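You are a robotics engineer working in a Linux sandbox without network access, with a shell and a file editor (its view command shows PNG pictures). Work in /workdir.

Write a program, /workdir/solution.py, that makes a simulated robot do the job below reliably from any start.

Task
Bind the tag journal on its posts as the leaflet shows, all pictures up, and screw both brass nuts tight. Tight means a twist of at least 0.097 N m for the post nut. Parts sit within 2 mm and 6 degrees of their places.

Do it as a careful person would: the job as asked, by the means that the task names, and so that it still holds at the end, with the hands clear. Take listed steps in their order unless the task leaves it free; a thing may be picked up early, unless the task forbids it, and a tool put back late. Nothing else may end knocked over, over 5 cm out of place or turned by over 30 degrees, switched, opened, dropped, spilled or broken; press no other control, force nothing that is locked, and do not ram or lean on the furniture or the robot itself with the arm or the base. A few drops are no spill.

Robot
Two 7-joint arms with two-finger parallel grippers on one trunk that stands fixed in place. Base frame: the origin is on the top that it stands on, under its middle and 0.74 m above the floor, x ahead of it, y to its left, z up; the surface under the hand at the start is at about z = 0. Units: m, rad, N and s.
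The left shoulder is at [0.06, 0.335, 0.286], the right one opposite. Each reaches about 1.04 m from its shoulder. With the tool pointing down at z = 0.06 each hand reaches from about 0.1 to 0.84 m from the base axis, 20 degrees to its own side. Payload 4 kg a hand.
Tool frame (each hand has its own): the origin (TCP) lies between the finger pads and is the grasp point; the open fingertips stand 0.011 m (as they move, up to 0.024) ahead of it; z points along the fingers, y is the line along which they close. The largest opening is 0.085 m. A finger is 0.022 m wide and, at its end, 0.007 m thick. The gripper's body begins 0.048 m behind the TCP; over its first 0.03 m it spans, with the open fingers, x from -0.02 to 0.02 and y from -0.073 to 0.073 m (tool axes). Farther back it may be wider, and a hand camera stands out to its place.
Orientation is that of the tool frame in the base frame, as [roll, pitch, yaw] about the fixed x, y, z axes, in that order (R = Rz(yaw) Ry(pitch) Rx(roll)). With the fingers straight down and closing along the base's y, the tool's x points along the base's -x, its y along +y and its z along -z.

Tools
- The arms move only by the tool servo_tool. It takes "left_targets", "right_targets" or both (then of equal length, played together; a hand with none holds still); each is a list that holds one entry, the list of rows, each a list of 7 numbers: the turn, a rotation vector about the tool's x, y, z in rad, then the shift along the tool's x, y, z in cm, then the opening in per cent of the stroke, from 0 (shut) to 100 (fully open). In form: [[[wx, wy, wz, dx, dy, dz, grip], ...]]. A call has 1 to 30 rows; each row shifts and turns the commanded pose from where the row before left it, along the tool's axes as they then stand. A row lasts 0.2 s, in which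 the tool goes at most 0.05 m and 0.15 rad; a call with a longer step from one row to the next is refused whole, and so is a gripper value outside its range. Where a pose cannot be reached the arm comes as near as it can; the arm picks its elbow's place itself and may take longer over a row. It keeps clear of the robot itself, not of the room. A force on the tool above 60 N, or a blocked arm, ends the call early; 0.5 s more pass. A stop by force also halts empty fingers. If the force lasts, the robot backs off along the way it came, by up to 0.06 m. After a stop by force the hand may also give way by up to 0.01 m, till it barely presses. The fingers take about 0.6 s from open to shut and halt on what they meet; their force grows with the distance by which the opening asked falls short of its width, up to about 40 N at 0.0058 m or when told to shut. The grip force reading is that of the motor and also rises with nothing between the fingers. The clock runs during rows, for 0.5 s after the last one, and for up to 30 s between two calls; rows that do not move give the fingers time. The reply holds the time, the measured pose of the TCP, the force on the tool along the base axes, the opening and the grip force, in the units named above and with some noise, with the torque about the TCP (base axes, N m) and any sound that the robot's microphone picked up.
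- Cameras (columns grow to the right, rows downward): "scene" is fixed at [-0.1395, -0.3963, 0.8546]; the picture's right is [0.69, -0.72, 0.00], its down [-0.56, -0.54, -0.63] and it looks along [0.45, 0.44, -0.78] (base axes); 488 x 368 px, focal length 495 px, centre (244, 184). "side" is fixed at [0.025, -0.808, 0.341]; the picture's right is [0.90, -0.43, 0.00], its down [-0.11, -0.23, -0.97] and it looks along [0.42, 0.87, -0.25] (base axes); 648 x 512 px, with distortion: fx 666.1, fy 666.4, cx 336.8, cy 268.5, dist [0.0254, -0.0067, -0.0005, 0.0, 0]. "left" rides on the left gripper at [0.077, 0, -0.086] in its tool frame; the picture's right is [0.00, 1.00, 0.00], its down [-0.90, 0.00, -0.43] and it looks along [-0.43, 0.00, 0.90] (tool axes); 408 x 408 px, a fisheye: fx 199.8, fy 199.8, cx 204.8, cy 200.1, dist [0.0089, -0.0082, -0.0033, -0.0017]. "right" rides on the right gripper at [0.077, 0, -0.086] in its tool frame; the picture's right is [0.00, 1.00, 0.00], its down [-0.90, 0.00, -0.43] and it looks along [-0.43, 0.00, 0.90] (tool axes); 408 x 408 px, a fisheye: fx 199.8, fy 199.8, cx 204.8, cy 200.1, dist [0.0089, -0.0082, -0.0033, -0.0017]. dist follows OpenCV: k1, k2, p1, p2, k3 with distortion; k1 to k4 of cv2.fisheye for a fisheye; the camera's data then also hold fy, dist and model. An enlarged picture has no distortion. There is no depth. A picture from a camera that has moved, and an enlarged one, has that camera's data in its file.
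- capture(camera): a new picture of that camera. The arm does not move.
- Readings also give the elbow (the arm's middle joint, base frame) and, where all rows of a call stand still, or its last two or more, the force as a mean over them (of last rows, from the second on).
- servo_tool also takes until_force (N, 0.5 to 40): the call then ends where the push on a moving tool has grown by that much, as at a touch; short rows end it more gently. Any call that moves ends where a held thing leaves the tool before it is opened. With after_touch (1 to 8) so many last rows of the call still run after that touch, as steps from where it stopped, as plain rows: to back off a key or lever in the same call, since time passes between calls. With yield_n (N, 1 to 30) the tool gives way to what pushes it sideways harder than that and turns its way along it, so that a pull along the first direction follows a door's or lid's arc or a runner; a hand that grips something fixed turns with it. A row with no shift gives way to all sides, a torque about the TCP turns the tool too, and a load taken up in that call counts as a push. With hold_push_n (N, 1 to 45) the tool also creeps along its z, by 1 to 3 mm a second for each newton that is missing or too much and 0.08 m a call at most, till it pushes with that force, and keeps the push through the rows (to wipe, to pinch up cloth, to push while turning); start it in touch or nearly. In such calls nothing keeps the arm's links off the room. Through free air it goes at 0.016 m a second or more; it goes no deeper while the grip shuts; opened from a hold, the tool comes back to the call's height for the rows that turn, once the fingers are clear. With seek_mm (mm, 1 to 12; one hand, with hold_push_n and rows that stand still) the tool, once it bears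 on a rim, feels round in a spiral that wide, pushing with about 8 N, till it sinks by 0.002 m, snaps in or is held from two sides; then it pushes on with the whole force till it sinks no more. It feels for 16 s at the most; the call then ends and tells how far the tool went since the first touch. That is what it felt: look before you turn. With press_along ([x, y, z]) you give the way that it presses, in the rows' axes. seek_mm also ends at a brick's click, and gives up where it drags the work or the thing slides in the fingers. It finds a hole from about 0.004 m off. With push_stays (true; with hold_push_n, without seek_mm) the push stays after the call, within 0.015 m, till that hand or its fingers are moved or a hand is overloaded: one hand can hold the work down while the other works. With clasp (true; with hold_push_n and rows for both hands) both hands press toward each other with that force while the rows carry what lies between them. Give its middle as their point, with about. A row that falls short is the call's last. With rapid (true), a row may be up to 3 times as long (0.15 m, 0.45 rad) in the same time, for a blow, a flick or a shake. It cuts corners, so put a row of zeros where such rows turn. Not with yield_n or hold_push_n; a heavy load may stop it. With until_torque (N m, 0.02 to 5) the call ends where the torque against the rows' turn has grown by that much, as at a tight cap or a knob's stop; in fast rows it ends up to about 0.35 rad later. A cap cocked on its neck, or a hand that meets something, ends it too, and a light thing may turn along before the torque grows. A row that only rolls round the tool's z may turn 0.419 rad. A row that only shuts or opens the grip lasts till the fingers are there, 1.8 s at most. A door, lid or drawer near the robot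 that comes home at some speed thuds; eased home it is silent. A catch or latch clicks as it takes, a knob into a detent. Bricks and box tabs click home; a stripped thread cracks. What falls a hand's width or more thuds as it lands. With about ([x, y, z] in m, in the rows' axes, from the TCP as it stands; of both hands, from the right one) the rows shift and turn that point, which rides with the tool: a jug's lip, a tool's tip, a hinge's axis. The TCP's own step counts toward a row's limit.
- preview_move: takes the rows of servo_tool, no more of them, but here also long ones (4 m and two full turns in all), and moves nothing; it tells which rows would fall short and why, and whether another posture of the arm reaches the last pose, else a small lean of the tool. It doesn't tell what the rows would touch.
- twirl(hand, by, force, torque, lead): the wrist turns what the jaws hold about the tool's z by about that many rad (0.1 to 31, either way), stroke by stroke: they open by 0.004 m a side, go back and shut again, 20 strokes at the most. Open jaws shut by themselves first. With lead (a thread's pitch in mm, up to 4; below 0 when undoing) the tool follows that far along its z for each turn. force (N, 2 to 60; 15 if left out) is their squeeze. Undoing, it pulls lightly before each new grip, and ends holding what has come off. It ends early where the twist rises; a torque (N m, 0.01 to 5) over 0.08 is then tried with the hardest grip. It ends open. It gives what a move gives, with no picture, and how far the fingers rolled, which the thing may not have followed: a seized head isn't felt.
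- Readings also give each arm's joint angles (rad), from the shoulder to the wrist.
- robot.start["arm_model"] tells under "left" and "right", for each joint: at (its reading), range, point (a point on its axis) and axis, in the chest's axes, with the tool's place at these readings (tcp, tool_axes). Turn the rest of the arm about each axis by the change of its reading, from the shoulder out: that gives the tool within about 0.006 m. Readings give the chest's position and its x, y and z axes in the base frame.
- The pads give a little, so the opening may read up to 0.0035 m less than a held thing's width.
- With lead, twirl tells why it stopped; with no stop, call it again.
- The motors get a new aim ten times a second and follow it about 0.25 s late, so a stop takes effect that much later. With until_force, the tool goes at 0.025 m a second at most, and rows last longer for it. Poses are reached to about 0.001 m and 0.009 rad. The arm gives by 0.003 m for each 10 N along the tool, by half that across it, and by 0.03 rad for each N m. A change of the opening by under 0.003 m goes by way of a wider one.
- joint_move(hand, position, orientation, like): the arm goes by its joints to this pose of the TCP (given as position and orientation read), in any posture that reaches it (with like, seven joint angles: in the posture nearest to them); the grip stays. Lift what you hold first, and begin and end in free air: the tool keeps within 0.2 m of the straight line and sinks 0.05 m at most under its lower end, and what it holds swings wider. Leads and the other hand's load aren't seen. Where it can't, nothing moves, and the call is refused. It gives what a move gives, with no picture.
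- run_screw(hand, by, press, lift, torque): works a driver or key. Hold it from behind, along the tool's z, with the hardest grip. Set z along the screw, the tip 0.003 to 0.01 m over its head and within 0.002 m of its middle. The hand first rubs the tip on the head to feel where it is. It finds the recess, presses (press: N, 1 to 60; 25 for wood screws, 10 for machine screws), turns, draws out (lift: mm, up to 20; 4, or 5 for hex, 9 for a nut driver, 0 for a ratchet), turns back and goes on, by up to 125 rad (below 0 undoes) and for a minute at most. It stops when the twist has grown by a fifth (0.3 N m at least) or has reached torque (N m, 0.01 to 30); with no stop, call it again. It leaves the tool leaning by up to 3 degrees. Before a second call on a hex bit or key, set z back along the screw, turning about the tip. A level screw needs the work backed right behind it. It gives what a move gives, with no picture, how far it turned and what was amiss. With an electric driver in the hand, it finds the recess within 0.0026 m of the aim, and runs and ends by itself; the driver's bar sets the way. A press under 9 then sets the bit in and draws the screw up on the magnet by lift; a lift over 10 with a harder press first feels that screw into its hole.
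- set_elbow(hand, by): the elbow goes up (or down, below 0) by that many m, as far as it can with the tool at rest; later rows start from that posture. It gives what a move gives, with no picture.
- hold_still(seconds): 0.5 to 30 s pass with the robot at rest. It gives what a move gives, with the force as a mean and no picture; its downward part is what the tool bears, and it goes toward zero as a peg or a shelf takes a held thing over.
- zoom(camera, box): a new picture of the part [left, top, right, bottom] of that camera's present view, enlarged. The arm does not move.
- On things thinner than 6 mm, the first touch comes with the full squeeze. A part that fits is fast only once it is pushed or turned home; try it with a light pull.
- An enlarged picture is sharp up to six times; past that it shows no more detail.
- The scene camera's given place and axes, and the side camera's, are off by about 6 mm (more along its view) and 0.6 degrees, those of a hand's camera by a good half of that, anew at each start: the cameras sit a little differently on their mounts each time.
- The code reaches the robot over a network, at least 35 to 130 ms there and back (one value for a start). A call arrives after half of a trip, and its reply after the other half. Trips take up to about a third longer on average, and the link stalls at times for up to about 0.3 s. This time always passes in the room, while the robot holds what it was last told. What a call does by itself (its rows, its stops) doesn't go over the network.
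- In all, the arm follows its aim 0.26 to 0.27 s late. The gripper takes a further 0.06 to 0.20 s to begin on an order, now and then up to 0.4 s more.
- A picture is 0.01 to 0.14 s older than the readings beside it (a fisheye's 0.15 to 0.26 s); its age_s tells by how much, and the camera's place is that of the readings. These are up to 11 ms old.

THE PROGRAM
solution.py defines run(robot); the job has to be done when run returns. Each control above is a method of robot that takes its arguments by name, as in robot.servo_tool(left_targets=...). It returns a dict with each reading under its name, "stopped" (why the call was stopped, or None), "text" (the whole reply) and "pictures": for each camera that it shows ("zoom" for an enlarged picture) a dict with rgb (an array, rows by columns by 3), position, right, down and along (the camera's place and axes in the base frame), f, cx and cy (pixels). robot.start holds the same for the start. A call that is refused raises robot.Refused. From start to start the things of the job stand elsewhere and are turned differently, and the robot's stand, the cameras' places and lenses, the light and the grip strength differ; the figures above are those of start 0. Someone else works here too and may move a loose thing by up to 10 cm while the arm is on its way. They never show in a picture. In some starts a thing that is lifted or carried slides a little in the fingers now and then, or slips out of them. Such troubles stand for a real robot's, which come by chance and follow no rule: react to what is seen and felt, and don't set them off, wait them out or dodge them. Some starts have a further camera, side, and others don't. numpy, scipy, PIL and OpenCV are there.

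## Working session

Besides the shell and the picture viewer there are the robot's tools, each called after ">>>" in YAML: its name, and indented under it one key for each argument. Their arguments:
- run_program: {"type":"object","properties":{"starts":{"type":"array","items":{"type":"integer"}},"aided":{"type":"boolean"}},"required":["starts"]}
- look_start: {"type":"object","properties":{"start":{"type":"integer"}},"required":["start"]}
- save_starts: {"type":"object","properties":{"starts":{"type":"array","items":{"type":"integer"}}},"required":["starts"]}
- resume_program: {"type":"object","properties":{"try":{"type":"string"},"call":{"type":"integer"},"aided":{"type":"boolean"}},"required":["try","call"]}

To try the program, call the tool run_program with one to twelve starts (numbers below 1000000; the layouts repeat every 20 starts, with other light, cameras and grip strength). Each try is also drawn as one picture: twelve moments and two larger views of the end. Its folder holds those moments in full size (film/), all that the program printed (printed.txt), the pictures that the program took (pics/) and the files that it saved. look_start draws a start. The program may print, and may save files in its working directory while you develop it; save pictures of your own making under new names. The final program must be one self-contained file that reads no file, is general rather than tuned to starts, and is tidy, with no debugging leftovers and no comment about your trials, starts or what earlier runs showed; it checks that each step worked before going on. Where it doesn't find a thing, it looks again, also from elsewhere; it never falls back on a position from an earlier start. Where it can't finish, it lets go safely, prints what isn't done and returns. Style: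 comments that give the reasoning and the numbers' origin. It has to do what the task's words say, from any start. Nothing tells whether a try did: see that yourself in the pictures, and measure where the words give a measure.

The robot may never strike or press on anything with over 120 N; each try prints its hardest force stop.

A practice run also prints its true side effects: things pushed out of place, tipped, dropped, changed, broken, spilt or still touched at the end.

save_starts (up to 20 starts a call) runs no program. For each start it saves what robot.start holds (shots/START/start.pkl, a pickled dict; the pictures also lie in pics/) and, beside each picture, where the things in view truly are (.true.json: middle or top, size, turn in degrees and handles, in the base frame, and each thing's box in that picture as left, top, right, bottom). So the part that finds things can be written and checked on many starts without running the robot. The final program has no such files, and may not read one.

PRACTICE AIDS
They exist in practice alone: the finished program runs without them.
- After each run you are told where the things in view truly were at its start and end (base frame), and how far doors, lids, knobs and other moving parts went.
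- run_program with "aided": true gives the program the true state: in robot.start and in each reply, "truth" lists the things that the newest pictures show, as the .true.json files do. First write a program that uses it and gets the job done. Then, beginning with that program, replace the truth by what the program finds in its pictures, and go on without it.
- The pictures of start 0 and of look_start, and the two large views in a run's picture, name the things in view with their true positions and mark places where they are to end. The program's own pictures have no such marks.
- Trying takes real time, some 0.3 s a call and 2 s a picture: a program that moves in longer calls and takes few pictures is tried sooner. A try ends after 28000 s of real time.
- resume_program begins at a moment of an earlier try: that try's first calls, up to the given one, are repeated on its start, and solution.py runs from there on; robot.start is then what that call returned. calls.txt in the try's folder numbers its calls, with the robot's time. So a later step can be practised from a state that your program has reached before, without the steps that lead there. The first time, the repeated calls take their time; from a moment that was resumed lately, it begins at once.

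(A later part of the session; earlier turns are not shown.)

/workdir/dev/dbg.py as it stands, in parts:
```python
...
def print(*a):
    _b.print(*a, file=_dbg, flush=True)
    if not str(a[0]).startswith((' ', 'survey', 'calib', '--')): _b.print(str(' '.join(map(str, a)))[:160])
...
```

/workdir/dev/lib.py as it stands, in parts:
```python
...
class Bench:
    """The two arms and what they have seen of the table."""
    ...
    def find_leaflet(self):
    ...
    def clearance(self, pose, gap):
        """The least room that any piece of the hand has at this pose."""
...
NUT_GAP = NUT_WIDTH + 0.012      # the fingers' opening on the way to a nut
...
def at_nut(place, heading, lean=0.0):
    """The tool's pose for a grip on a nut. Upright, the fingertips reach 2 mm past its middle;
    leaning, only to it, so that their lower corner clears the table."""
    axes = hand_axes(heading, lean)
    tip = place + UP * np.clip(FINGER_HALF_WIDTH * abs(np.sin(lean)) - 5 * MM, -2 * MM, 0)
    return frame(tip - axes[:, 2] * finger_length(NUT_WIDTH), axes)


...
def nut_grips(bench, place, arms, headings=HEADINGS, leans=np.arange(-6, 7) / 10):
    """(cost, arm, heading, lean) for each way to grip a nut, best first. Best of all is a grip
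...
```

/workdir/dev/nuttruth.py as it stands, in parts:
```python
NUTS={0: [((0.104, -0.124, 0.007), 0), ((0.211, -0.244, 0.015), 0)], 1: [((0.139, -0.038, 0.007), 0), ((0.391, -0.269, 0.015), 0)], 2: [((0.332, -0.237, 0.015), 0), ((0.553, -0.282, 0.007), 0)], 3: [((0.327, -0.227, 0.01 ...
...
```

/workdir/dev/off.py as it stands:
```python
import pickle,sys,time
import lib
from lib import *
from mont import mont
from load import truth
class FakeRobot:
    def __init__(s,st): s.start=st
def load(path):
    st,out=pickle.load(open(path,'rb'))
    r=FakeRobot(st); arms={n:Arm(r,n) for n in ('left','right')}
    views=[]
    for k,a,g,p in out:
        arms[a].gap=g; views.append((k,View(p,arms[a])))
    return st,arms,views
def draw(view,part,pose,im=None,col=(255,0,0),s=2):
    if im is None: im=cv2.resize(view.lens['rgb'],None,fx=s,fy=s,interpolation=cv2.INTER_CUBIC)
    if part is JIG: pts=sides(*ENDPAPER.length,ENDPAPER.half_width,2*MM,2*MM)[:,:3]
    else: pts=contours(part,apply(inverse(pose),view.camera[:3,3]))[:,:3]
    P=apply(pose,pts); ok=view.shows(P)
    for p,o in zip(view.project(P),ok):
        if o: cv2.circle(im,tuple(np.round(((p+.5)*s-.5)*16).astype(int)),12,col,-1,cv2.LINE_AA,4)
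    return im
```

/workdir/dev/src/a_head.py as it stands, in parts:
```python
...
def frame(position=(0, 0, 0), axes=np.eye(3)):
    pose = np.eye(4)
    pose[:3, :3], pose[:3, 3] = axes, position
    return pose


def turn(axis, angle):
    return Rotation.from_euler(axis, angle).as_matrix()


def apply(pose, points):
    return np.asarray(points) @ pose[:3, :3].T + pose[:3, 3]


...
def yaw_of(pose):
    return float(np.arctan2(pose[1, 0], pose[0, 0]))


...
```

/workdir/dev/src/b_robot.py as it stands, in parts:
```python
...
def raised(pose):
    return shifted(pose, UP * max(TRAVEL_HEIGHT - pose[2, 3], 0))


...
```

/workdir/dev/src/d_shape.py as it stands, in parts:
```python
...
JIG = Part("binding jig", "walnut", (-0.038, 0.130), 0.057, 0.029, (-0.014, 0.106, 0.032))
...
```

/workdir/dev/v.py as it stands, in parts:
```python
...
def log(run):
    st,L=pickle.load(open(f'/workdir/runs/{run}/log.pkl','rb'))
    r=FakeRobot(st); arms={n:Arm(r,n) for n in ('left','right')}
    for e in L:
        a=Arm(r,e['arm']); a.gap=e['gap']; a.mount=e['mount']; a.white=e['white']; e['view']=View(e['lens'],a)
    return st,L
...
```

>>> run_program:
  starts: [4,8,14,15,10,5]

```text
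start 4: the program crashed; ended at 148 s after 57 calls; force stops 0; side effects: none; picture: runs/027_start4/film.png
truly, at the start (base frame, m): page block middle [0.26, 0.157, 0.019], turned -88.0 degrees; spacer strip middle [0.268, -0.176, 0.018], turned -90.0 degrees; page block middle [0.38, 0.306, 0.019], turned -88.0 degrees; spacer strip middle [0.268, -0.222, 0.018], turned -90.0 degrees; page block middle [0.256, 0.301, 0.019], turned -88.0 degrees; spacer strip middle [0.268, -0.268, 0.018], turned -90.0 degrees; page block middle [0.384, 0.162, 0.019], turned -88.0 degrees; spacer strip middle [0.268, -0.314, 0.018], turned -90.0 degrees; front cover middle [0.39, -0.223, 0.018], turned -90.0 degrees; leather strip middle [0.268, -0.36, 0.018], turned -90.0 degrees; post nut middle [0.199, -0.359, 0.015], turned -2.0 degrees; post nut middle [0.38, -0.114, 0.007], turned -72.0 degrees; leaflet middle [0.601, 0.077, 0.133], turned -87.0 degrees; back cover middle [0.295, -0.005, 0.048], turned -90.0 degrees; spacer board middle [0.328, -0.268, 0.008], turned -90.0 degrees; page board middle [0.32, 0.232, 0.008], turned -88.0 degrees
truly, at the end (base frame, m): page block middle [0.26, 0.157, 0.019], turned -88.0 degrees; spacer strip middle [0.268, -0.176, 0.018], turned -90.0 degrees; page block middle [0.38, 0.306, 0.019], turned -88.0 degrees; spacer strip middle [0.268, -0.222, 0.018], turned -90.0 degrees; page block middle [0.256, 0.301, 0.019], turned -88.0 degrees; spacer strip middle [0.268, -0.268, 0.018], turned -90.0 degrees; page block middle [0.384, 0.162, 0.019], turned -88.0 degrees; spacer strip middle [0.268, -0.314, 0.018], turned -90.0 degrees; front cover middle [0.39, -0.223, 0.018], turned -90.0 degrees; leather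 strip middle [0.268, -0.36, 0.018], turned -90.0 degrees; post nut middle [0.199, -0.359, 0.015], turned -2.0 degrees; post nut middle [0.38, -0.114, 0.007], turned -72.0 degrees; back cover middle [0.295, -0.005, 0.048], turned -90.0 degrees; binding jig middle [0.295, -0.005, 0.014], turned -90.0 degrees; spacer board middle [0.328, -0.268, 0.008], turned -90.0 degrees; leaflet middle [0.601, 0.077, 0.133], turned -87.0 degrees
Traceback (most recent call last):
  File "solution.py", line 1539, in run
    print(work_through(robot, bench, [('ready', bench.get_ready), ('n1', partial(put, 1)), ('n2', partial(put, -1))]))
          ~~~~~~~~~~~~^^^^^^^^^^^^^^^^^^^^^^^^^^^^^^^^^^^^^^^^^^^^^^^^^^^^^^^^^^^^^^^^^^^^^^^^^^^^^^^^^^^^^^^^^^^^^^^
  File "solution.py", line 1406, in work_through
    job(attempt > 0)
    ~~~^^^^^^^^^^^^^
  File "solution.py", line 1535, in put
    start_nut(bench, *fetch_nut(bench), side)
                      ~~~~~~~~~^^^^^^^
  File "solution.py", line 1317, in fetch_nut
    guesses = [move_nut(bench, nut, quarters)]
               ~~~~~~~~^^^^^^^^^^^^^^^^^^^^^^
  File "solution.py", line 1277, in move_nut
    goal = options and work_place(bench, arm, (0, options[0][3], *TIPPING_LEANS * (quarters > 0)))
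                                                                  ~~~~~~~~~~~~~~^~~~~~~~~~~~~~~~
TypeError: can't multiply sequence by non-int of type 'numpy.bool'

start 8: the program crashed; ended at 336 s after 147 calls; force stops 0; side effects: none; picture: runs/027_start8/film.png
truly, at the start (base frame, m): page block middle [0.266, 0.175, 0.019], turned -89.0 degrees; spacer strip middle [0.27, -0.168, 0.018], turned -90.0 degrees; page block middle [0.389, 0.32, 0.019], turned -89.0 degrees; spacer strip middle [0.27, -0.214, 0.018], turned -90.0 degrees; page block middle [0.265, 0.319, 0.019], turned -89.0 degrees; spacer strip middle [0.27, -0.26, 0.018], turned -90.0 degrees; page block middle [0.39, 0.176, 0.019], turned -89.0 degrees; spacer strip middle [0.27, -0.306, 0.018], turned -90.0 degrees; front cover middle [0.392, -0.215, 0.018], turned -90.0 degrees; leather strip middle [0.27, -0.352, 0.018], turned -90.0 degrees; post nut middle [0.49, -0.392, 0.007], turned 138.0 degrees; post nut middle [0.318, -0.469, 0.01], turned -34.0 degrees; spacer board middle [0.33, -0.26, 0.008], turned -90.0 degrees; back cover middle [0.295, -0.005, 0.048], turned -90.0 degrees; leaflet middle [0.594, 0.054, 0.133], turned -89.0 degrees; binding jig middle [0.295, -0.005, 0.014], turned -90.0 degrees
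truly, at the end (base frame, m): page block middle [0.266, 0.175, 0.019], turned -89.0 degrees; spacer strip middle [0.27, -0.168, 0.018], turned -90.0 degrees; page block middle [0.389, 0.321, 0.019], turned -89.0 degrees; spacer strip middle [0.27, -0.214, 0.018], turned -90.0 degrees; page block middle [0.265, 0.319, 0.019], turned -89.0 degrees; spacer strip middle [0.27, -0.26, 0.018], turned -90.0 degrees; page block middle [0.39, 0.176, 0.019], turned -89.0 degrees; spacer strip middle [0.27, -0.306, 0.018], turned -90.0 degrees; front cover middle [0.392, -0.215, 0.018], turned -90.0 degrees; leather strip middle [0.27, -0.352, 0.018], turned -90.0 degrees; post nut middle [0.49, -0.392, 0.007], turned 138.0 degrees; post nut middle [0.314, 0.042, 0.074], turned -60.0 degrees; spacer board middle [0.33, -0.26, 0.008], turned -90.0 degrees; page board middle [0.327, 0.248, 0.008], turned -89.0 degrees; fabric ink pot middle [0.65, -0.765, 0.028], turned -100.0 degrees; back cover middle [0.296, -0.004, 0.048], turned -90.0 degrees
Trouble (n2): the fingers missed
Trouble (n2): the fingers missed
Traceback (most recent call last):
  File "solution.py", line 1539, in run
    print(work_through(robot, bench, [('ready', bench.get_ready), ('n1', partial(put, 1)), ('n2', partial(put, -1))]))
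          ~~~~~~~~~~~~^^^^^^^^^^^^^^^^^^^^^^^^^^^^^^^^^^^^^^^^^^^^^^^^^^^^^^^^^^^^^^^^^^^^^^^^^^^^^^^^^^^^^^^^^^^^^^^
  File "solution.py", line 1406, in work_through
    job(attempt > 0)
    ~~~^^^^^^^^^^^^^
  File "solution.py", line 1535, in put
    start_nut(bench, *fetch_nut(bench), side)
                      ~~~~~~~~~^^^^^^^
  File "solution.py", line 1317, in fetch_nut
    guesses = [move_nut(bench, nut, quarters)]
               ~~~~~~~~^^^^^^^^^^^^^^^^^^^^^^
  File "solution.py", line 1277, in move_nut
    goal = options and work_place(bench, arm, (0, options[0][3], *TIPPING_LEANS * (quarters > 0)))
                                                                  ~~~~~~~~~~~~~~^~~~~~~~~~~~~~~~
TypeError: can't multiply sequence by non-int of type 'numpy.bool'

start 14: the program crashed; ended at 201 s after 79 calls; force stops 0; side effects: none; picture: runs/027_start14/film.png
truly, at the start (base frame, m): page block middle [0.27, 0.363, 0.019], turned -92.0 degrees; spacer strip middle [0.27, 0.032, 0.018], turned -90.0 degrees; page block middle [0.398, 0.503, 0.019], turned -92.0 degrees; spacer strip middle [0.27, -0.014, 0.018], turned -90.0 degrees; page block middle [0.274, 0.507, 0.019], turned -92.0 degrees; spacer strip middle [0.27, -0.06, 0.018], turned -90.0 degrees; page block middle [0.394, 0.359, 0.019], turned -92.0 degrees; spacer strip middle [0.27, -0.106, 0.018], turned -90.0 degrees; front cover middle [0.392, -0.015, 0.018], turned -90.0 degrees; leather strip middle [0.27, -0.152, 0.018], turned -90.0 degrees; post nut middle [0.215, -0.131, 0.015], turned 84.0 degrees; post nut middle [0.17, -0.184, 0.007], turned -22.0 degrees; spacer board middle [0.33, -0.06, 0.008], turned -90.0 degrees; page board middle [0.334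, 0.433, 0.008], turned -92.0 degrees; back cover middle [0.295, 0.195, 0.048], turned -90.0 degrees; leaflet middle [0.592, 0.174, 0.133], turned -93.0 degrees
truly, at the end (base frame, m): page block middle [0.27, 0.363, 0.019], turned -92.0 degrees; spacer strip middle [0.27, 0.032, 0.018], turned -90.0 degrees; page block middle [0.398, 0.503, 0.019], turned -92.0 degrees; spacer strip middle [0.27, -0.014, 0.018], turned -90.0 degrees; page block middle [0.274, 0.507, 0.019], turned -92.0 degrees; spacer strip middle [0.27, -0.06, 0.018], turned -90.0 degrees; page block middle [0.394, 0.359, 0.019], turned -92.0 degrees; spacer strip middle [0.27, -0.106, 0.018], turned -90.0 degrees; front cover middle [0.392, -0.015, 0.018], turned -90.0 degrees; leather strip middle [0.27, -0.152, 0.018], turned -90.0 degrees; post nut middle [0.314, 0.24, 0.074], turned -3.0 degrees; post nut middle [0.17, -0.184, 0.007], turned -22.0 degrees; spacer board middle [0.33, -0.06, 0.008], turned -90.0 degrees; back cover middle [0.295, 0.194, 0.048], turned -91.0 degrees; binding jig middle [0.295, 0.195, 0.014], turned -90.0 degrees; fabric ink pot middle [0.65, -0.565, 0.028], turned -100.0 degrees
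Traceback (most recent call last):
  File "solution.py", line 1539, in run
    print(work_through(robot, bench, [('ready', bench.get_ready), ('n1', partial(put, 1)), ('n2', partial(put, -1))]))
          ~~~~~~~~~~~~^^^^^^^^^^^^^^^^^^^^^^^^^^^^^^^^^^^^^^^^^^^^^^^^^^^^^^^^^^^^^^^^^^^^^^^^^^^^^^^^^^^^^^^^^^^^^^^
  File "solution.py", line 1406, in work_through
    job(attempt > 0)
    ~~~^^^^^^^^^^^^^
  File "solution.py", line 1535, in put
    start_nut(bench, *fetch_nut(bench), side)
                      ~~~~~~~~~^^^^^^^
  File "solution.py", line 1317, in fetch_nut
    guesses = [move_nut(bench, nut, quarters)]
               ~~~~~~~~^^^^^^^^^^^^^^^^^^^^^^
  File "solution.py", line 1277, in move_nut
    goal = options and work_place(bench, arm, (0, options[0][3], *TIPPING_LEANS * (quarters > 0)))
                                                                  ~~~~~~~~~~~~~~^~~~~~~~~~~~~~~~
TypeError: can't multiply sequence by non-int of type 'numpy.bool'

start 15: the program ran to its end; ended at 365 s after 146 calls; force stops 0; side effects: none; picture: runs/027_start15/film.png
truly, at the start (base frame, m): page block middle [0.274, 0.265, 0.019], turned -88.0 degrees; spacer strip middle [0.27, -0.068, 0.018], turned -90.0 degrees; page block middle [0.392, 0.414, 0.019], turned -88.0 degrees; spacer strip middle [0.27, -0.114, 0.018], turned -90.0 degrees; page block middle [0.269, 0.409, 0.019], turned -88.0 degrees; spacer strip middle [0.27, -0.16, 0.018], turned -90.0 degrees; page block middle [0.398, 0.27, 0.019], turned -88.0 degrees; spacer strip middle [0.27, -0.206, 0.018], turned -90.0 degrees; front cover middle [0.392, -0.115, 0.018], turned -90.0 degrees; leather strip middle [0.27, -0.252, 0.018], turned -90.0 degrees; post nut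 middle [0.157, -0.345, 0.01], turned 176.0 degrees; post nut middle [0.449, -0.041, 0.015], turned -85.0 degrees; leaflet middle [0.592, 0.02, 0.133], turned -92.0 degrees; back cover middle [0.295, 0.095, 0.048], turned -90.0 degrees; spacer board middle [0.33, -0.16, 0.008], turned -90.0 degrees; binding jig middle [0.295, 0.095, 0.014], turned -90.0 degrees
truly, at the end (base frame, m): page block middle [0.274, 0.265, 0.019], turned -88.0 degrees; spacer strip middle [0.27, -0.068, 0.018], turned -90.0 degrees; page block middle [0.392, 0.414, 0.019], turned -88.0 degrees; spacer strip middle [0.27, -0.114, 0.018], turned -90.0 degrees; page block middle [0.269, 0.409, 0.019], turned -88.0 degrees; spacer strip middle [0.27, -0.16, 0.018], turned -90.0 degrees; page block middle [0.398, 0.27, 0.019], turned -88.0 degrees; spacer strip middle [0.27, -0.206, 0.018], turned -90.0 degrees; front cover middle [0.392, -0.115, 0.018], turned -90.0 degrees; leather strip middle [0.27, -0.252, 0.018], turned -90.0 degrees; post nut middle [0.157, -0.345, 0.01], turned 176.0 degrees; post nut middle [0.313, 0.141, 0.074], turned -140.0 degrees; page board middle [0.333, 0.34, 0.008], turned -88.0 degrees; back cover middle [0.295, 0.096, 0.048], turned -90.0 degrees; binding jig middle [0.295, 0.095, 0.014], turned -90.0 degrees; leaflet middle [0.592, 0.02, 0.133], turned -92.0 degrees
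Trouble (n2): the left arm fell short of its goal
Trouble (n2): the left arm fell short of its goal
Trouble (n2): the fingers missed
['n2']

start 10: the program ran to its end; ended at 259 s after 103 calls; force stops 0; side effects: none; picture: runs/027_start10/film.png
truly, at the start (base frame, m): page block middle [0.217, 0.247, 0.019], turned -85.0 degrees; spacer strip middle [0.22, -0.118, 0.018], turned -90.0 degrees; page block middle [0.329, 0.401, 0.019], turned -85.0 degrees; spacer strip middle [0.22, -0.164, 0.018], turned -90.0 degrees; page block middle [0.205, 0.391, 0.019], turned -85.0 degrees; spacer strip middle [0.22, -0.21, 0.018], turned -90.0 degrees; page block middle [0.341, 0.257, 0.019], turned -85.0 degrees; spacer strip middle [0.22, -0.256, 0.018], turned -90.0 degrees; front cover middle [0.342, -0.165, 0.018], turned -90.0 degrees; leather strip middle [0.22, -0.302, 0.018], turned -90.0 degrees; post nut middle [0.123, -0.222, 0.007], turned 148.0 degrees; post nut middle [0.204, -0.065, 0.007], turned -18.0 degrees; leaflet middle [0.548, 0.003, 0.133], turned -92.0 degrees; spacer board middle [0.28, -0.21, 0.008], turned -90.0 degrees; page board middle [0.273, 0.325, 0.008], turned -85.0 degrees; back cover middle [0.245, 0.045, 0.048], turned -90.0 degrees
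truly, at the end (base frame, m): page block middle [0.217, 0.247, 0.019], turned -85.0 degrees; spacer strip middle [0.22, -0.118, 0.018], turned -90.0 degrees; page block middle [0.329, 0.401, 0.019], turned -85.0 degrees; spacer strip middle [0.22, -0.164, 0.018], turned -90.0 degrees; page block middle [0.205, 0.391, 0.019], turned -85.0 degrees; spacer strip middle [0.22, -0.21, 0.018], turned -90.0 degrees; page block middle [0.341, 0.257, 0.019], turned -85.0 degrees; spacer strip middle [0.22, -0.256, 0.018], turned -90.0 degrees; front cover middle [0.342, -0.165, 0.018], turned -90.0 degrees; leather strip middle [0.22, -0.302, 0.018], turned -90.0 degrees; post nut middle [0.263, 0.092, 0.074], turned 3.0 degrees; post nut middle [0.226, 0.092, 0.074], turned -135.0 degrees; back cover middle [0.244, 0.046, 0.048], turned -90.0 degrees; binding jig middle [0.245, 0.045, 0.014], turned -90.0 degrees; page board middle [0.273, 0.325, 0.008], turned -85.0 degrees; spacer board middle [0.28, -0.21, 0.008], turned -90.0 degrees
[]

start 5: the program ran to its end; ended at 259 s after 103 calls; force stops 0; side effects: none; picture: runs/027_start5/film.png
truly, at the start (base frame, m): page block middle [0.262, 0.275, 0.019], turned -91.0 degrees; spacer strip middle [0.27, -0.068, 0.018], turned -90.0 degrees; page block middle [0.389, 0.417, 0.019], turned -91.0 degrees; spacer strip middle [0.27, -0.114, 0.018], turned -90.0 degrees; page block middle [0.265, 0.419, 0.019], turned -91.0 degrees; spacer strip middle [0.27, -0.16, 0.018], turned -90.0 degrees; page block middle [0.386, 0.273, 0.019], turned -91.0 degrees; spacer strip middle [0.27, -0.206, 0.018], turned -90.0 degrees; front cover middle [0.392, -0.115, 0.018], turned -90.0 degrees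; leather strip middle [0.27, -0.252, 0.018], turned -90.0 degrees; post nut middle [0.192, -0.258, 0.007], turned -97.0 degrees; post nut middle [0.359, -0.247, 0.015], turned 157.0 degrees; spacer board middle [0.33, -0.16, 0.008], turned -90.0 degrees; leaflet middle [0.596, 0.163, 0.133], turned -90.0 degrees; back cover middle [0.295, 0.095, 0.048], turned -90.0 degrees; page board middle [0.326, 0.346, 0.008], turned -91.0 degrees
truly, at the end (base frame, m): page block middle [0.262, 0.275, 0.019], turned -91.0 degrees; spacer strip middle [0.27, -0.068, 0.018], turned -90.0 degrees; page block middle [0.389, 0.417, 0.019], turned -91.0 degrees; spacer strip middle [0.27, -0.114, 0.018], turned -90.0 degrees; page block middle [0.265, 0.419, 0.019], turned -91.0 degrees; spacer strip middle [0.27, -0.16, 0.018], turned -90.0 degrees; page block middle [0.386, 0.273, 0.019], turned -91.0 degrees; spacer strip middle [0.27, -0.206, 0.018], turned -90.0 degrees; front cover middle [0.392, -0.115, 0.018], turned -90.0 degrees; leather strip middle [0.27, -0.252, 0.018], turned -90.0 degrees; post nut middle [0.275, 0.14, 0.074], turned 179.0 degrees; post nut middle [0.312, 0.14, 0.074], turned 101.0 degrees; back cover middle [0.294, 0.094, 0.048], turned -89.0 degrees; binding jig middle [0.295, 0.094, 0.014], turned -90.0 degrees; page board middle [0.326, 0.346, 0.008], turned -91.0 degrees; leaflet middle [0.596, 0.163, 0.133], turned -90.0 degrees
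[]
```

```bash
cd /workdir/runs; for s in 8 15; do echo == $s; grep -v '^calib' 027_start$s/debug.txt | cut -c1-230 | tail -n 70; done; cat ../dev/nuttruth.py | head -40
```

```text
== 8
survey () leaflet [495.8, 51.1, -0.0] rpy [-0.0, 0.0, 1.3]
  nut#24 right guess [324.0, -467.7, 19.0] -> ([318.4, -469.8, 9.7], 0, [0.0, 0.0, 1.0]) [0.98] [-0.1, -0.1]
    right [('until_force', 3)] stop=None at [318.2, -469.4, 31.7] aim-err [-0.2, 0.3, -0.0] goal [318.4, -469.8, 31.8] F [ 0.2  0.1 -0.2] gap 0.0268
    gap asked 0.0000 got 0.0149 F [-0.11 -0.16  0.15] at [318.2, -469.3, 31.7] aim-err [-0.2, 0.4, -0.6]
    picked t=153.9 grip force 43.3
  jig#26 score 0.88 d [-1.2, -1.3, 0.0] rpy [-0.0, -0.0, -0.3]
  heldnut#26 q=0.97 [314.0, 41.0, 89.7] d [0.5, 0.2, -0.0]
    right [('until_force', 2)] stop=8 (right hand): TOUCH at [314.3, 40.9, 96.2] aim-err [0.5, 0.3, 0.0] goal [313.9, 40.5, 93.7] F [ 0.6 -0.3  0.9] gap 0.0149
    right [('hold_push_n', 3)] stop=None at [314.5, 42.2, 95.9] aim-err [-0.2, 1.2, -0.3] goal [314.8, 41.0, 96.2] F [-1.8 -2.4  0.1] gap 0.0149
    gap asked 0.0249 got 0.0248 F [ 0.01 -0.54  0.32] at [315.8, 41.6, 95.0] aim-err [1.3, -0.6, -0.9]
  nut#27 right guess [313.6, 40.5, 72.0] -> ([314.4, 40.9, 73.5], 0, [0.0, -0.0, 1.0]) [0.96] [-0.06, -0.29]
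  on post [0.3143979  0.04089507 0.07346663] [0.31357804 0.04049647 0.06999432]
    right [] stop=None at [381.8, -481.5, 338.6] aim-err [1.8, -1.5, -1.4] goal [380.0, -480.0, 340.0] F [0.09 0.   0.17] gap 0.0267
  nut#29 left guess [410.2, 294.3, 19.0] -> ([412.2, 298.1, 23.2], 1, [0.9, 0.5, 0.0]) [0.45, 0.32, 0.68, 0.48, 0.67, 0.59, 0.52] [-0.02, -0.01]
  work place left (0, np.float64(0.0), -0.62, 0.8) (array([0.29  , 0.46  , 0.0074]), np.float64(-0.5235987755982996)) 1.4
    left [('until_force', 3)] stop=7 (left hand): TOUCH at [411.7, 298.2, 46.1] aim-err [-0.4, 0.1, -0.0] goal [412.2, 298.1, 45.2] F [ 0.1 -0.1  0.6] gap 0.0273
    gap asked 0.0000 got 0.0001 F [0.16 0.13 0.52] at [412.0, 298.2, 46.3] aim-err [-0.1, 0.1, -0.4]
    gap asked 0.0268 got 0.027 F [ 0.04 -0.2   0.44] at [412.0, 298.2, 46.2] aim-err [-0.1, 0.1, -0.5]
Trouble (n2): the fingers missed
    right [] stop=None at [363.0, 150.6, 252.1] aim-err [-2.1, 0.6, 2.1] goal [365.2, 150.0, 250.0] F [ 0.11  0.17 -0.04] gap 0.0848
survey (1,) leaflet [495.8, 51.1, -0.0] rpy [-0.0, 0.0, 1.3]
  nut#41 left guess [370.1, 276.4, 19.0] -> None [0.34, 0.56, 0.35, 0.54, 0.36, 0.41, 0.46, 0.32, 0.59, 0.42, 0.57, 0.5, 0.53, 0.43] None
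  nut#43 left guess [394.9, 380.4, 19.0] -> ([412.0, 369.0, 17.5], 1, [0.8, 0.6, 0.0]) [0.38, 0.4, 0.76, 0.68, 0.53, 0.65, 0.52] [0.01, -0.0]
  work place left (0, np.float64(0.0), -0.62, 0.8) (array([0.29  , 0.46  , 0.0074]), np.float64(-0.5235987755982996)) 1.3
    left [('until_force', 3)] stop=7 (left hand): TOUCH at [410.9, 369.1, 43.1] aim-err [-1.1, 0.1, -0.0] goal [412.0, 369.0, 39.5] F [0.7 0.  0.1] gap 0.0272
    gap asked 0.0000 got 0.0 F [-0.07 -0.03  0.23] at [411.4, 368.7, 43.5] aim-err [-0.6, -0.3, -0.2]
    gap asked 0.0268 got 0.0269 F [-0.07  0.14  0.11] at [411.4, 368.7, 43.5] aim-err [-0.6, -0.3, -0.2]
Trouble (n2): the fingers missed
    right [] stop=None at [366.7, -208.4, 248.7] aim-err [1.6, 1.6, -1.3] goal [365.2, -210.0, 250.0] F [ 0.02  0.02 -0.27] gap 0.0848
survey (2,) leaflet [495.8, 51.1, -0.0] rpy [-0.0, 0.0, 1.3]
  nut#55 right guess [490.0, -385.8, 19.0] -> ([490.3, -393.0, 7.7], 2, [0.0, 0.0, 1.0]) [0.96] [0.98, 1.33]
== 15
    right [] stop=None at [381.8, -480.9, 340.4] aim-err [1.8, -0.9, 0.4] goal [380.0, -480.0, 340.0] F [-0.16 -0.15 -0.26] gap 0.0851
survey () leaflet [496.7, 26.7, -0.0] rpy [0.0, -0.0, -2.1]
  nut#24 right guess [449.8, -43.4, 19.0] -> ([450.6, -40.9, 15.5], 0, [-0.0, 0.0, 1.0]) [0.96] [-0.07, -0.15]
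    right [('until_force', 3)] stop=None at [451.6, -41.2, 37.6] aim-err [1.0, -0.4, 0.0] goal [450.6, -40.9, 37.6] F [-0.6 -0.5 -0.2] gap 0.0266
    gap asked 0.0000 got 0.0146 F [ 0.29 -0.09  0.46] at [451.2, -40.6, 38.8] aim-err [0.6, 0.2, 0.7]
    picked t=158.6 grip force 38.1
  jig#26 score 0.87 d [-0.1, 0.2, 0.0] rpy [0.0, 0.0, -0.8]
  heldnut#26 q=1.00 [315.3, 140.9, 88.8] d [0.1, 0.2, -0.3]
    right [('until_force', 2)] stop=8 (right hand): TOUCH at [313.8, 140.8, 98.2] aim-err [0.1, -0.1, 0.0] goal [313.7, 140.9, 94.6] F [0.3 0.7 1.2] gap 0.0146
    right [] stop=None at [313.2, 140.6, 97.9] aim-err [-0.5, -0.3, 1.4] goal [313.7, 140.9, 96.5] F [1.3 0.6 3.4] gap 0.0146
    wiggle [1.5, 0.0, 0.0] -> [313.2, 140.6, 97.9] F [1.3 0.6 3.4]
    right [('until_force', 2)] stop=2 (right hand): TOUCH at [313.1, 140.6, 98.0] aim-err [-0.6, -0.3, 0.0] goal [313.7, 140.9, 94.6] F [0.4 1.  0.7] gap 0.0146
    right [] stop=None at [313.7, 140.6, 97.9] aim-err [0.0, -0.3, 1.6] goal [313.7, 140.9, 96.3] F [0.  0.1 4.8] gap 0.0146
    wiggle [0.6, 1.6, 0.0] -> [313.7, 140.6, 97.9] F [0.  0.1 4.8]
    right [('until_force', 2)] stop=2 (right hand): TOUCH at [313.7, 140.6, 98.0] aim-err [0.0, -0.3, 0.0] goal [313.7, 140.9, 94.6] F [ 0.8 -0.1  0.4] gap 0.0146
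    right [] stop=None at [314.1, 140.8, 97.9] aim-err [0.4, -0.1, 1.6] goal [313.7, 140.9, 96.3] F [-1.5 -0.5  3.8] gap 0.0146
    wiggle [-1.5, 1.4, 0.0] -> [314.1, 140.8, 97.9] F [-1.5 -0.5  3.8]
    right [('until_force', 2)] stop=2 (right hand): TOUCH at [314.1, 140.7, 97.9] aim-err [0.4, -0.2, 0.0] goal [313.7, 140.9, 94.6] F [-0.3 -0.1 -0.1] gap 0.0146
    right [('hold_push_n', 3)] stop=None at [315.5, 141.2, 97.3] aim-err [-0.4, 1.0, -0.6] goal [315.9, 140.1, 97.9] F [0.3 0.1 2.7] gap 0.0146
    gap asked 0.0246 got 0.0244 F [-0.3  -0.3   0.82] at [315.1, 141.2, 96.7] aim-err [-0.4, 0.0, -0.6]
  nut#27 right guess [314.3, 141.0, 71.4] -> ([314.1, 141.3, 73.2], 0, [0.0, 0.0, 1.0]) [0.96] [-0.08, -0.26]
  on post [0.31407676 0.1413334  0.07316354] [0.314267   0.14099647 0.06937726]
    left [] stop=None at [178.6, -341.3, 117.4] aim-err [11.6, 6.6, -0.6] goal [167.1, -347.9, 118.0] F [ 0.3 -0.1  1. ] gap 0.0268
    left [] stop=None at [178.8, -341.2, 117.2] aim-err [11.8, 6.7, -0.8] goal [167.1, -347.9, 118.0] F [-0.3  0.8 -0.2] gap 0.0268
    left [] stop=None at [178.8, -341.2, 117.2] aim-err [11.8, 6.7, -0.8] goal [167.1, -347.9, 118.0] F [-0.3 -0.4 -0.1] gap 0.0268
Trouble (n2): the left arm fell short of its goal
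    left [] stop=None at [363.8, 571.8, 247.7] aim-err [-2.0, 1.8, -2.3] goal [365.8, 570.0, 250.0] F [0.29 0.06 0.06] gap 0.085
survey (1,) leaflet [496.7, 26.7, -0.0] rpy [0.0, -0.0, -2.1]
    left [] stop=None at [176.1, -341.4, 116.6] aim-err [9.0, 4.5, -1.4] goal [167.2, -345.9, 118.0] F [ 0.7 -0.1 -0.2] gap 0.0268
    left [] stop=None at [176.2, -341.5, 116.8] aim-err [9.1, 4.4, -1.2] goal [167.2, -345.9, 118.0] F [ 0.2  0.3 -0.2] gap 0.0268
    left [] stop=None at [176.3, -341.4, 116.7] aim-err [9.2, 4.5, -1.3] goal [167.2, -345.9, 118.0] F [-0.2 -0.1 -0.3] gap 0.0268
Trouble (n2): the left arm fell short of its goal
survey (2,) leaflet [496.7, 26.7, -0.0] rpy [0.0, -0.0, -2.1]
  nut#49 left guess [374.5, 368.9, 19.0] -> ([373.7, 369.6, 16.7], 1, [-0.3, 1.0, -0.0]) [0.21, 0.49, 0.44, 0.58, 0.41, 0.68, 0.48] [-0.06, -0.07]
  work place left (0, np.float64(0.0), -0.62, 0.8) (array([0.5   , 0.46  , 0.0074]), np.float64(1.0471975511965965)) 1.2
    left [('until_force', 3)] stop=5 (left hand): TOUCH at [373.5, 368.8, 46.2] aim-err [0.0, -0.8, -0.0] goal [373.7, 369.6, 38.7] F [0.3 0.  0.4] gap 0.0268
    gap asked 0.0000 got 0.0002 F [-0.09 -0.17  0.75] at [373.5, 368.8, 46.3] aim-err [0.0, -0.8, -0.5]
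    gap asked 0.0268 got 0.0266 F [-0.44 -0.12  0.1 ] at [373.5, 368.8, 46.2] aim-err [0.0, -0.8, -0.6]
Trouble (n2): the fingers missed
['n2']
NUTS={0: [((0.104, -0.124, 0.007), 0), ((0.211, -0.244, 0.015), 0)], 1: [((0.139, -0.038, 0.007), 0), ((0.391, -0.269, 0.015), 0)], 2: [((0.332, -0.237, 0.015), 0), ((0.553, -0.282, 0.007), 0)], 3: [((0.327, -0.227, 0.01), 0), ((0.412, 0.251, 0.007), 0)], 4: [((0.199, -0.359, 0.015), 0), ((0.38, -0.114, 0.007), 180)], 5: [((0.192, -0.258, 0.007), 0), ((0.359, -0.247, 0.015), 0)], 6: [((0.202, 0.12, 0.007), 0), ((0.213, -0.284, 0.015), 0)], 7: [((0.136, 0.036, 0.007), 0), ((0.389, -0.035, 0.015), 0)], 8: [((0.318, -0.469, 0.01), 0), ((0.49, -0.392, 0.007), 180)], 9: [((0.396, -0.297, 0.015), 0), ((0.406, 0.011, 0.007), 0)], 10: [((0.123, -0.222, 0.007), 0), ((0.204, -0.065, 0.007), 0)], 11: [((0.437, -0.122, 0.007), 0), ((0.507, -0.208, 0.007), 0)], 12: [((0.452, -0.004, 0.007), 0), ((0.458, -0.102, 0.015), 0)], 13: [((0.205, -0.248, 0.015), 0), ((0.388, 0.03, 0.007), 0)], 14: [((0.17, -0.184, 0.007), 180), ((0.215, -0.131, 0.015), 0)], 15: [((0.157, -0.345, 0.01), 0), ((0.449, -0.041, 0.015), 0)], 16: [((0.198, 0.172, 0.007), 0), ((0.329, -0.057, 0.015), 0)], 17: [((0.453, 0.032, 0.007), 0), ((0.499, -0.27, 0.007), 0)], 18: [((0.143, -0.062, 0.007), 0), ((0.305, -0.015, 0.007), 0)], 19: [((0.207, -0.28, 0.01), 0), ((0.272, -0.08, 0.015), 0)]}
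JIGS={0: [0.295, -0.005], 1: [0.245, 0.095], 2: [0.245, 0.045], 3: [0.245, 0.195], 4: [0.295, -0.005], 5: [0.295, 0.095], 6: [0.295, 0.095], 7: [0.245, 0.095], 8: [0.295, -0.005], 9: [0.245, -0.005], 10: [0.245, 0.045], 11: [0.245, 0.145], 12: [0.295, 0.045], 13: [0.295, 0.095], 14: [0.295, 0.195], 15: [0.295, 0.095], 16: [0.295, 0.145], 17: [0.295, -0.005], 18: [0.295, 0.095], 19: [0.245, 0.195]}
```

```bash
cd /workdir/dev; cat o18.py; cat restore.py; cat v.py; grep -n "left" ../runs/027_start15/calls.txt | sed -n 40,75p | cut -c1-200
```

```text
from v import *
from nuttruth import NUTS
for s in (4,14,15,8,10,12):
    st,L=log(f'021_start{s}'); b=Bench(FakeRobot(st))
    for arm in b.arms:
        e=[e for e in L if e['kind']=='calib' and e['arm']==arm.name][-1]; arm.mount=e['mount']; arm.jig=e['pose']; arm.lane=(.2,arm.jig[0,3]+.12)
    b.jig=b.arms[0].jig; b.views=[e['view'] for e in L if e['kind']=='tile'][-10:]
    for v in b.views: v.arm.lane=b.arms[0].lane
    b.find_leaflet()
    for c,tilt in NUTS[s]:
        t=time.time(); o=nut_grips(b,np.array(c),b.arms)[0]; print(s,c,tilt,round(o[0],2),o[1].name,round(o[2],2),o[3],round(time.time()-t,1))
    for arm in b.arms:
        t=time.time(); print('   ',arm.name,work_place(b,arm,(0,0,*TIPPING_LEANS)),work_place(b,arm,(0,-.5)),round(time.time()-t,1),len(b.free_places()))
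class Proxy:
    def __init__(s, robot, st): s.robot, s.start = robot, st
    def __getattr__(s, k): return getattr(s.robot, k)
def restore(robot, run, count=10):
    st, L = pickle.load(open(f'/workdir/runs/{run}/log.pkl', 'rb'))
    bench = Bench(Proxy(robot, st))
    reply = robot.hold_still(seconds=0.5)
    for arm in bench.arms:
        e = [e for e in L if e['kind'] == 'calib' and e['arm'] == arm.name][-1]
        arm.mount = [x for x in L if x['arm'] == arm.name][-1]['mount']
        arm.jig = e['pose']
        if arm.jig[1, 0] < 0: arm.jig = arm.jig @ frame(2 * JIG.middle, turn('z', np.pi))
        arm.read(reply); arm.aim = arm.pose.copy(); arm.opening = arm.gap / STROKE * 100
        arm.parked = arm.pose[2, 3] > .3
    J = {e['arm']: e['guess'] for e in L if e['kind'] == 'locate' and e['part'] == 'front cover' and .05 < e['pose'][2, 3] < .065}
    for arm in bench.arms:
        g = list(J.values())[-1]
        if np.linalg.norm((arm.jig - g)[:2, 3]) > .03: arm.jig = arm.jig @ frame(2 * JIG.middle, turn('z', np.pi))
    bench.jig = bench.arms[0].jig
    for arm in bench.arms: arm.lane = (0.2, apply(bench.jig, JIG.middle)[0] + 0.12)
    bench.stack = STEPS[:count]
    bench.views = []
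    for e in [e for e in L if e['kind'] == 'tile'][:10]:
        arm = [a for a in bench.arms if a.name == e['arm']][0]; v = View(e['lens'], arm); v.gap = e['gap']; bench.views.append(v)
    bench.find_leaflet()
    return bench
def tr(reply):
    return [(t['name'][:8], t['centre'], t['yaw'], t['tilt']) for t in reply.get('truth', []) if t['name'] in ('post nut', 'binding jig', 'back cover', 'leather strip')]
import sys
from off import *
def log(run):
    st,L=pickle.load(open(f'/workdir/runs/{run}/log.pkl','rb'))
    r=FakeRobot(st); arms={n:Arm(r,n) for n in ('left','right')}
    for e in L:
        a=Arm(r,e['arm']); a.gap=e['gap']; a.mount=e['mount']; a.white=e['white']; e['view']=View(e['lens'],a)
    return st,L
PARTS={p.name:p for p in STEPS+[ENDPAPER]}
def nut_overlay(v,pose):
    im=cv2.resize(v.lens['rgb'],None,fx=2,fy=2,interpolation=cv2.INTER_CUBIC)
    for p in v.project(apply(pose,NUT_RIMS[::4])): cv2.circle(im,tuple(np.round(((p+.5)*2-.5)*16).astype(int)),24,(0,255,255),-1,cv2.LINE_AA,4)
    return im
if __name__=='__main__':
    st,L=log(sys.argv[1]); ims=[]
    for k in map(int,sys.argv[2:]):
        e=L[k]; v=e['view']
        im=draw(v,PARTS[e['part']],e['pose'],s=2) if e['kind']=='locate' else nut_overlay(v,e['pose']) if e['kind']=='nut' else v.lens['rgb']
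        s=520/max(im.shape[:2]); ims.append(cv2.resize(im,None,fx=s,fy=s,interpolation=cv2.INTER_AREA))
    W=3 if len(ims)>4 else 2
    rows=[]
    for i in range(0,len(ims),W):
        row=np.zeros((max(m.shape[0] for m in ims[i:i+W]),520*W,3),np.uint8)
        for j,m in enumerate(ims[i:i+W]): row[:m.shape[0],520*j:520*j+m.shape[1]]=m
        rows.append(row)
    cv2.imwrite('v1.png',np.vstack(rows)[...,::-1])
```

```bash
cd /workdir/dev; cat > o19.py <<'E'
from v import *
from nuttruth import NUTS
def bench_of(run):
    st,L=log(run); b=Bench(FakeRobot(st))
    for arm in b.arms:
        e=[e for e in L if e['kind']=='calib' and e['arm']==arm.name][-1]; arm.mount=e['mount']; arm.jig=e['pose']
        if arm.jig[1,0]>0: arm.jig=arm.jig@frame(2*JIG.middle,turn('z',np.pi))
        arm.lane=(.2,apply(arm.jig,JIG.middle)[0]+.12)
    b.jig=b.arms[0].jig; b.views=[e['view'] for e in L if e['kind']=='tile'][-10:]
    for v in b.views: v.arm.lane=b.arms[0].lane
    b.find_leaflet(); return b,L
if __name__=='__main__':
    b,L=bench_of('027_start15')
    print(b.jig[:3,3], yaw_of(b.jig))
    g=np.array([.160,-.345,.019])
    for o in nut_grips(b,g,b.arms)[:8]: print(round(o[0],2),o[1].name,round(o[2],2),o[3],b.clearance(raised(at_nut(g,o[2],o[3])),NUT_GAP))
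E
python3 o19.py; sed -n 95,112p ../runs/027_start15/calls.txt | cut -c1-260; ls ../runs/027_start15/
```

```text
[0.29576702 0.14097223 0.02937726] -1.569485958775876
1.58 right -0.0 -0.5 0.034899798469750554
1.59 right -0.52 -0.5 0.033903078054427924
1.59 right 0.52 -0.5 0.03270454644258597
1.68 right -0.0 -0.6 0.04596500271073873
1.69 right -0.52 -0.6 0.040738946030100816
1.69 right 0.52 -0.6 0.037794936295688676
1.69 right -1.05 -0.6 0.03388043082250972
1.75 left 0.52 -0.2 0.0023478508706913648
95 251.1 s zoom
96 251.2 s zoom
97 255.3 s servo_tool
98 255.3 s zoom
99 255.4 s zoom
100 259.1 s servo_tool
101 266.1 s servo_tool
102 267.4 s servo_tool
103 267.4 s zoom
104 267.5 s zoom
105 272.0 s servo_tool
106 272.1 s zoom
107 272.2 s zoom
108 276.6 s servo_tool
109 276.7 s zoom
110 276.8 s zoom
111 281.5 s servo_tool
112 288.9 s servo_tool
calls.txt
debug.txt
film
film.png
log.pkl
pics
printed.txt
solution.py
```

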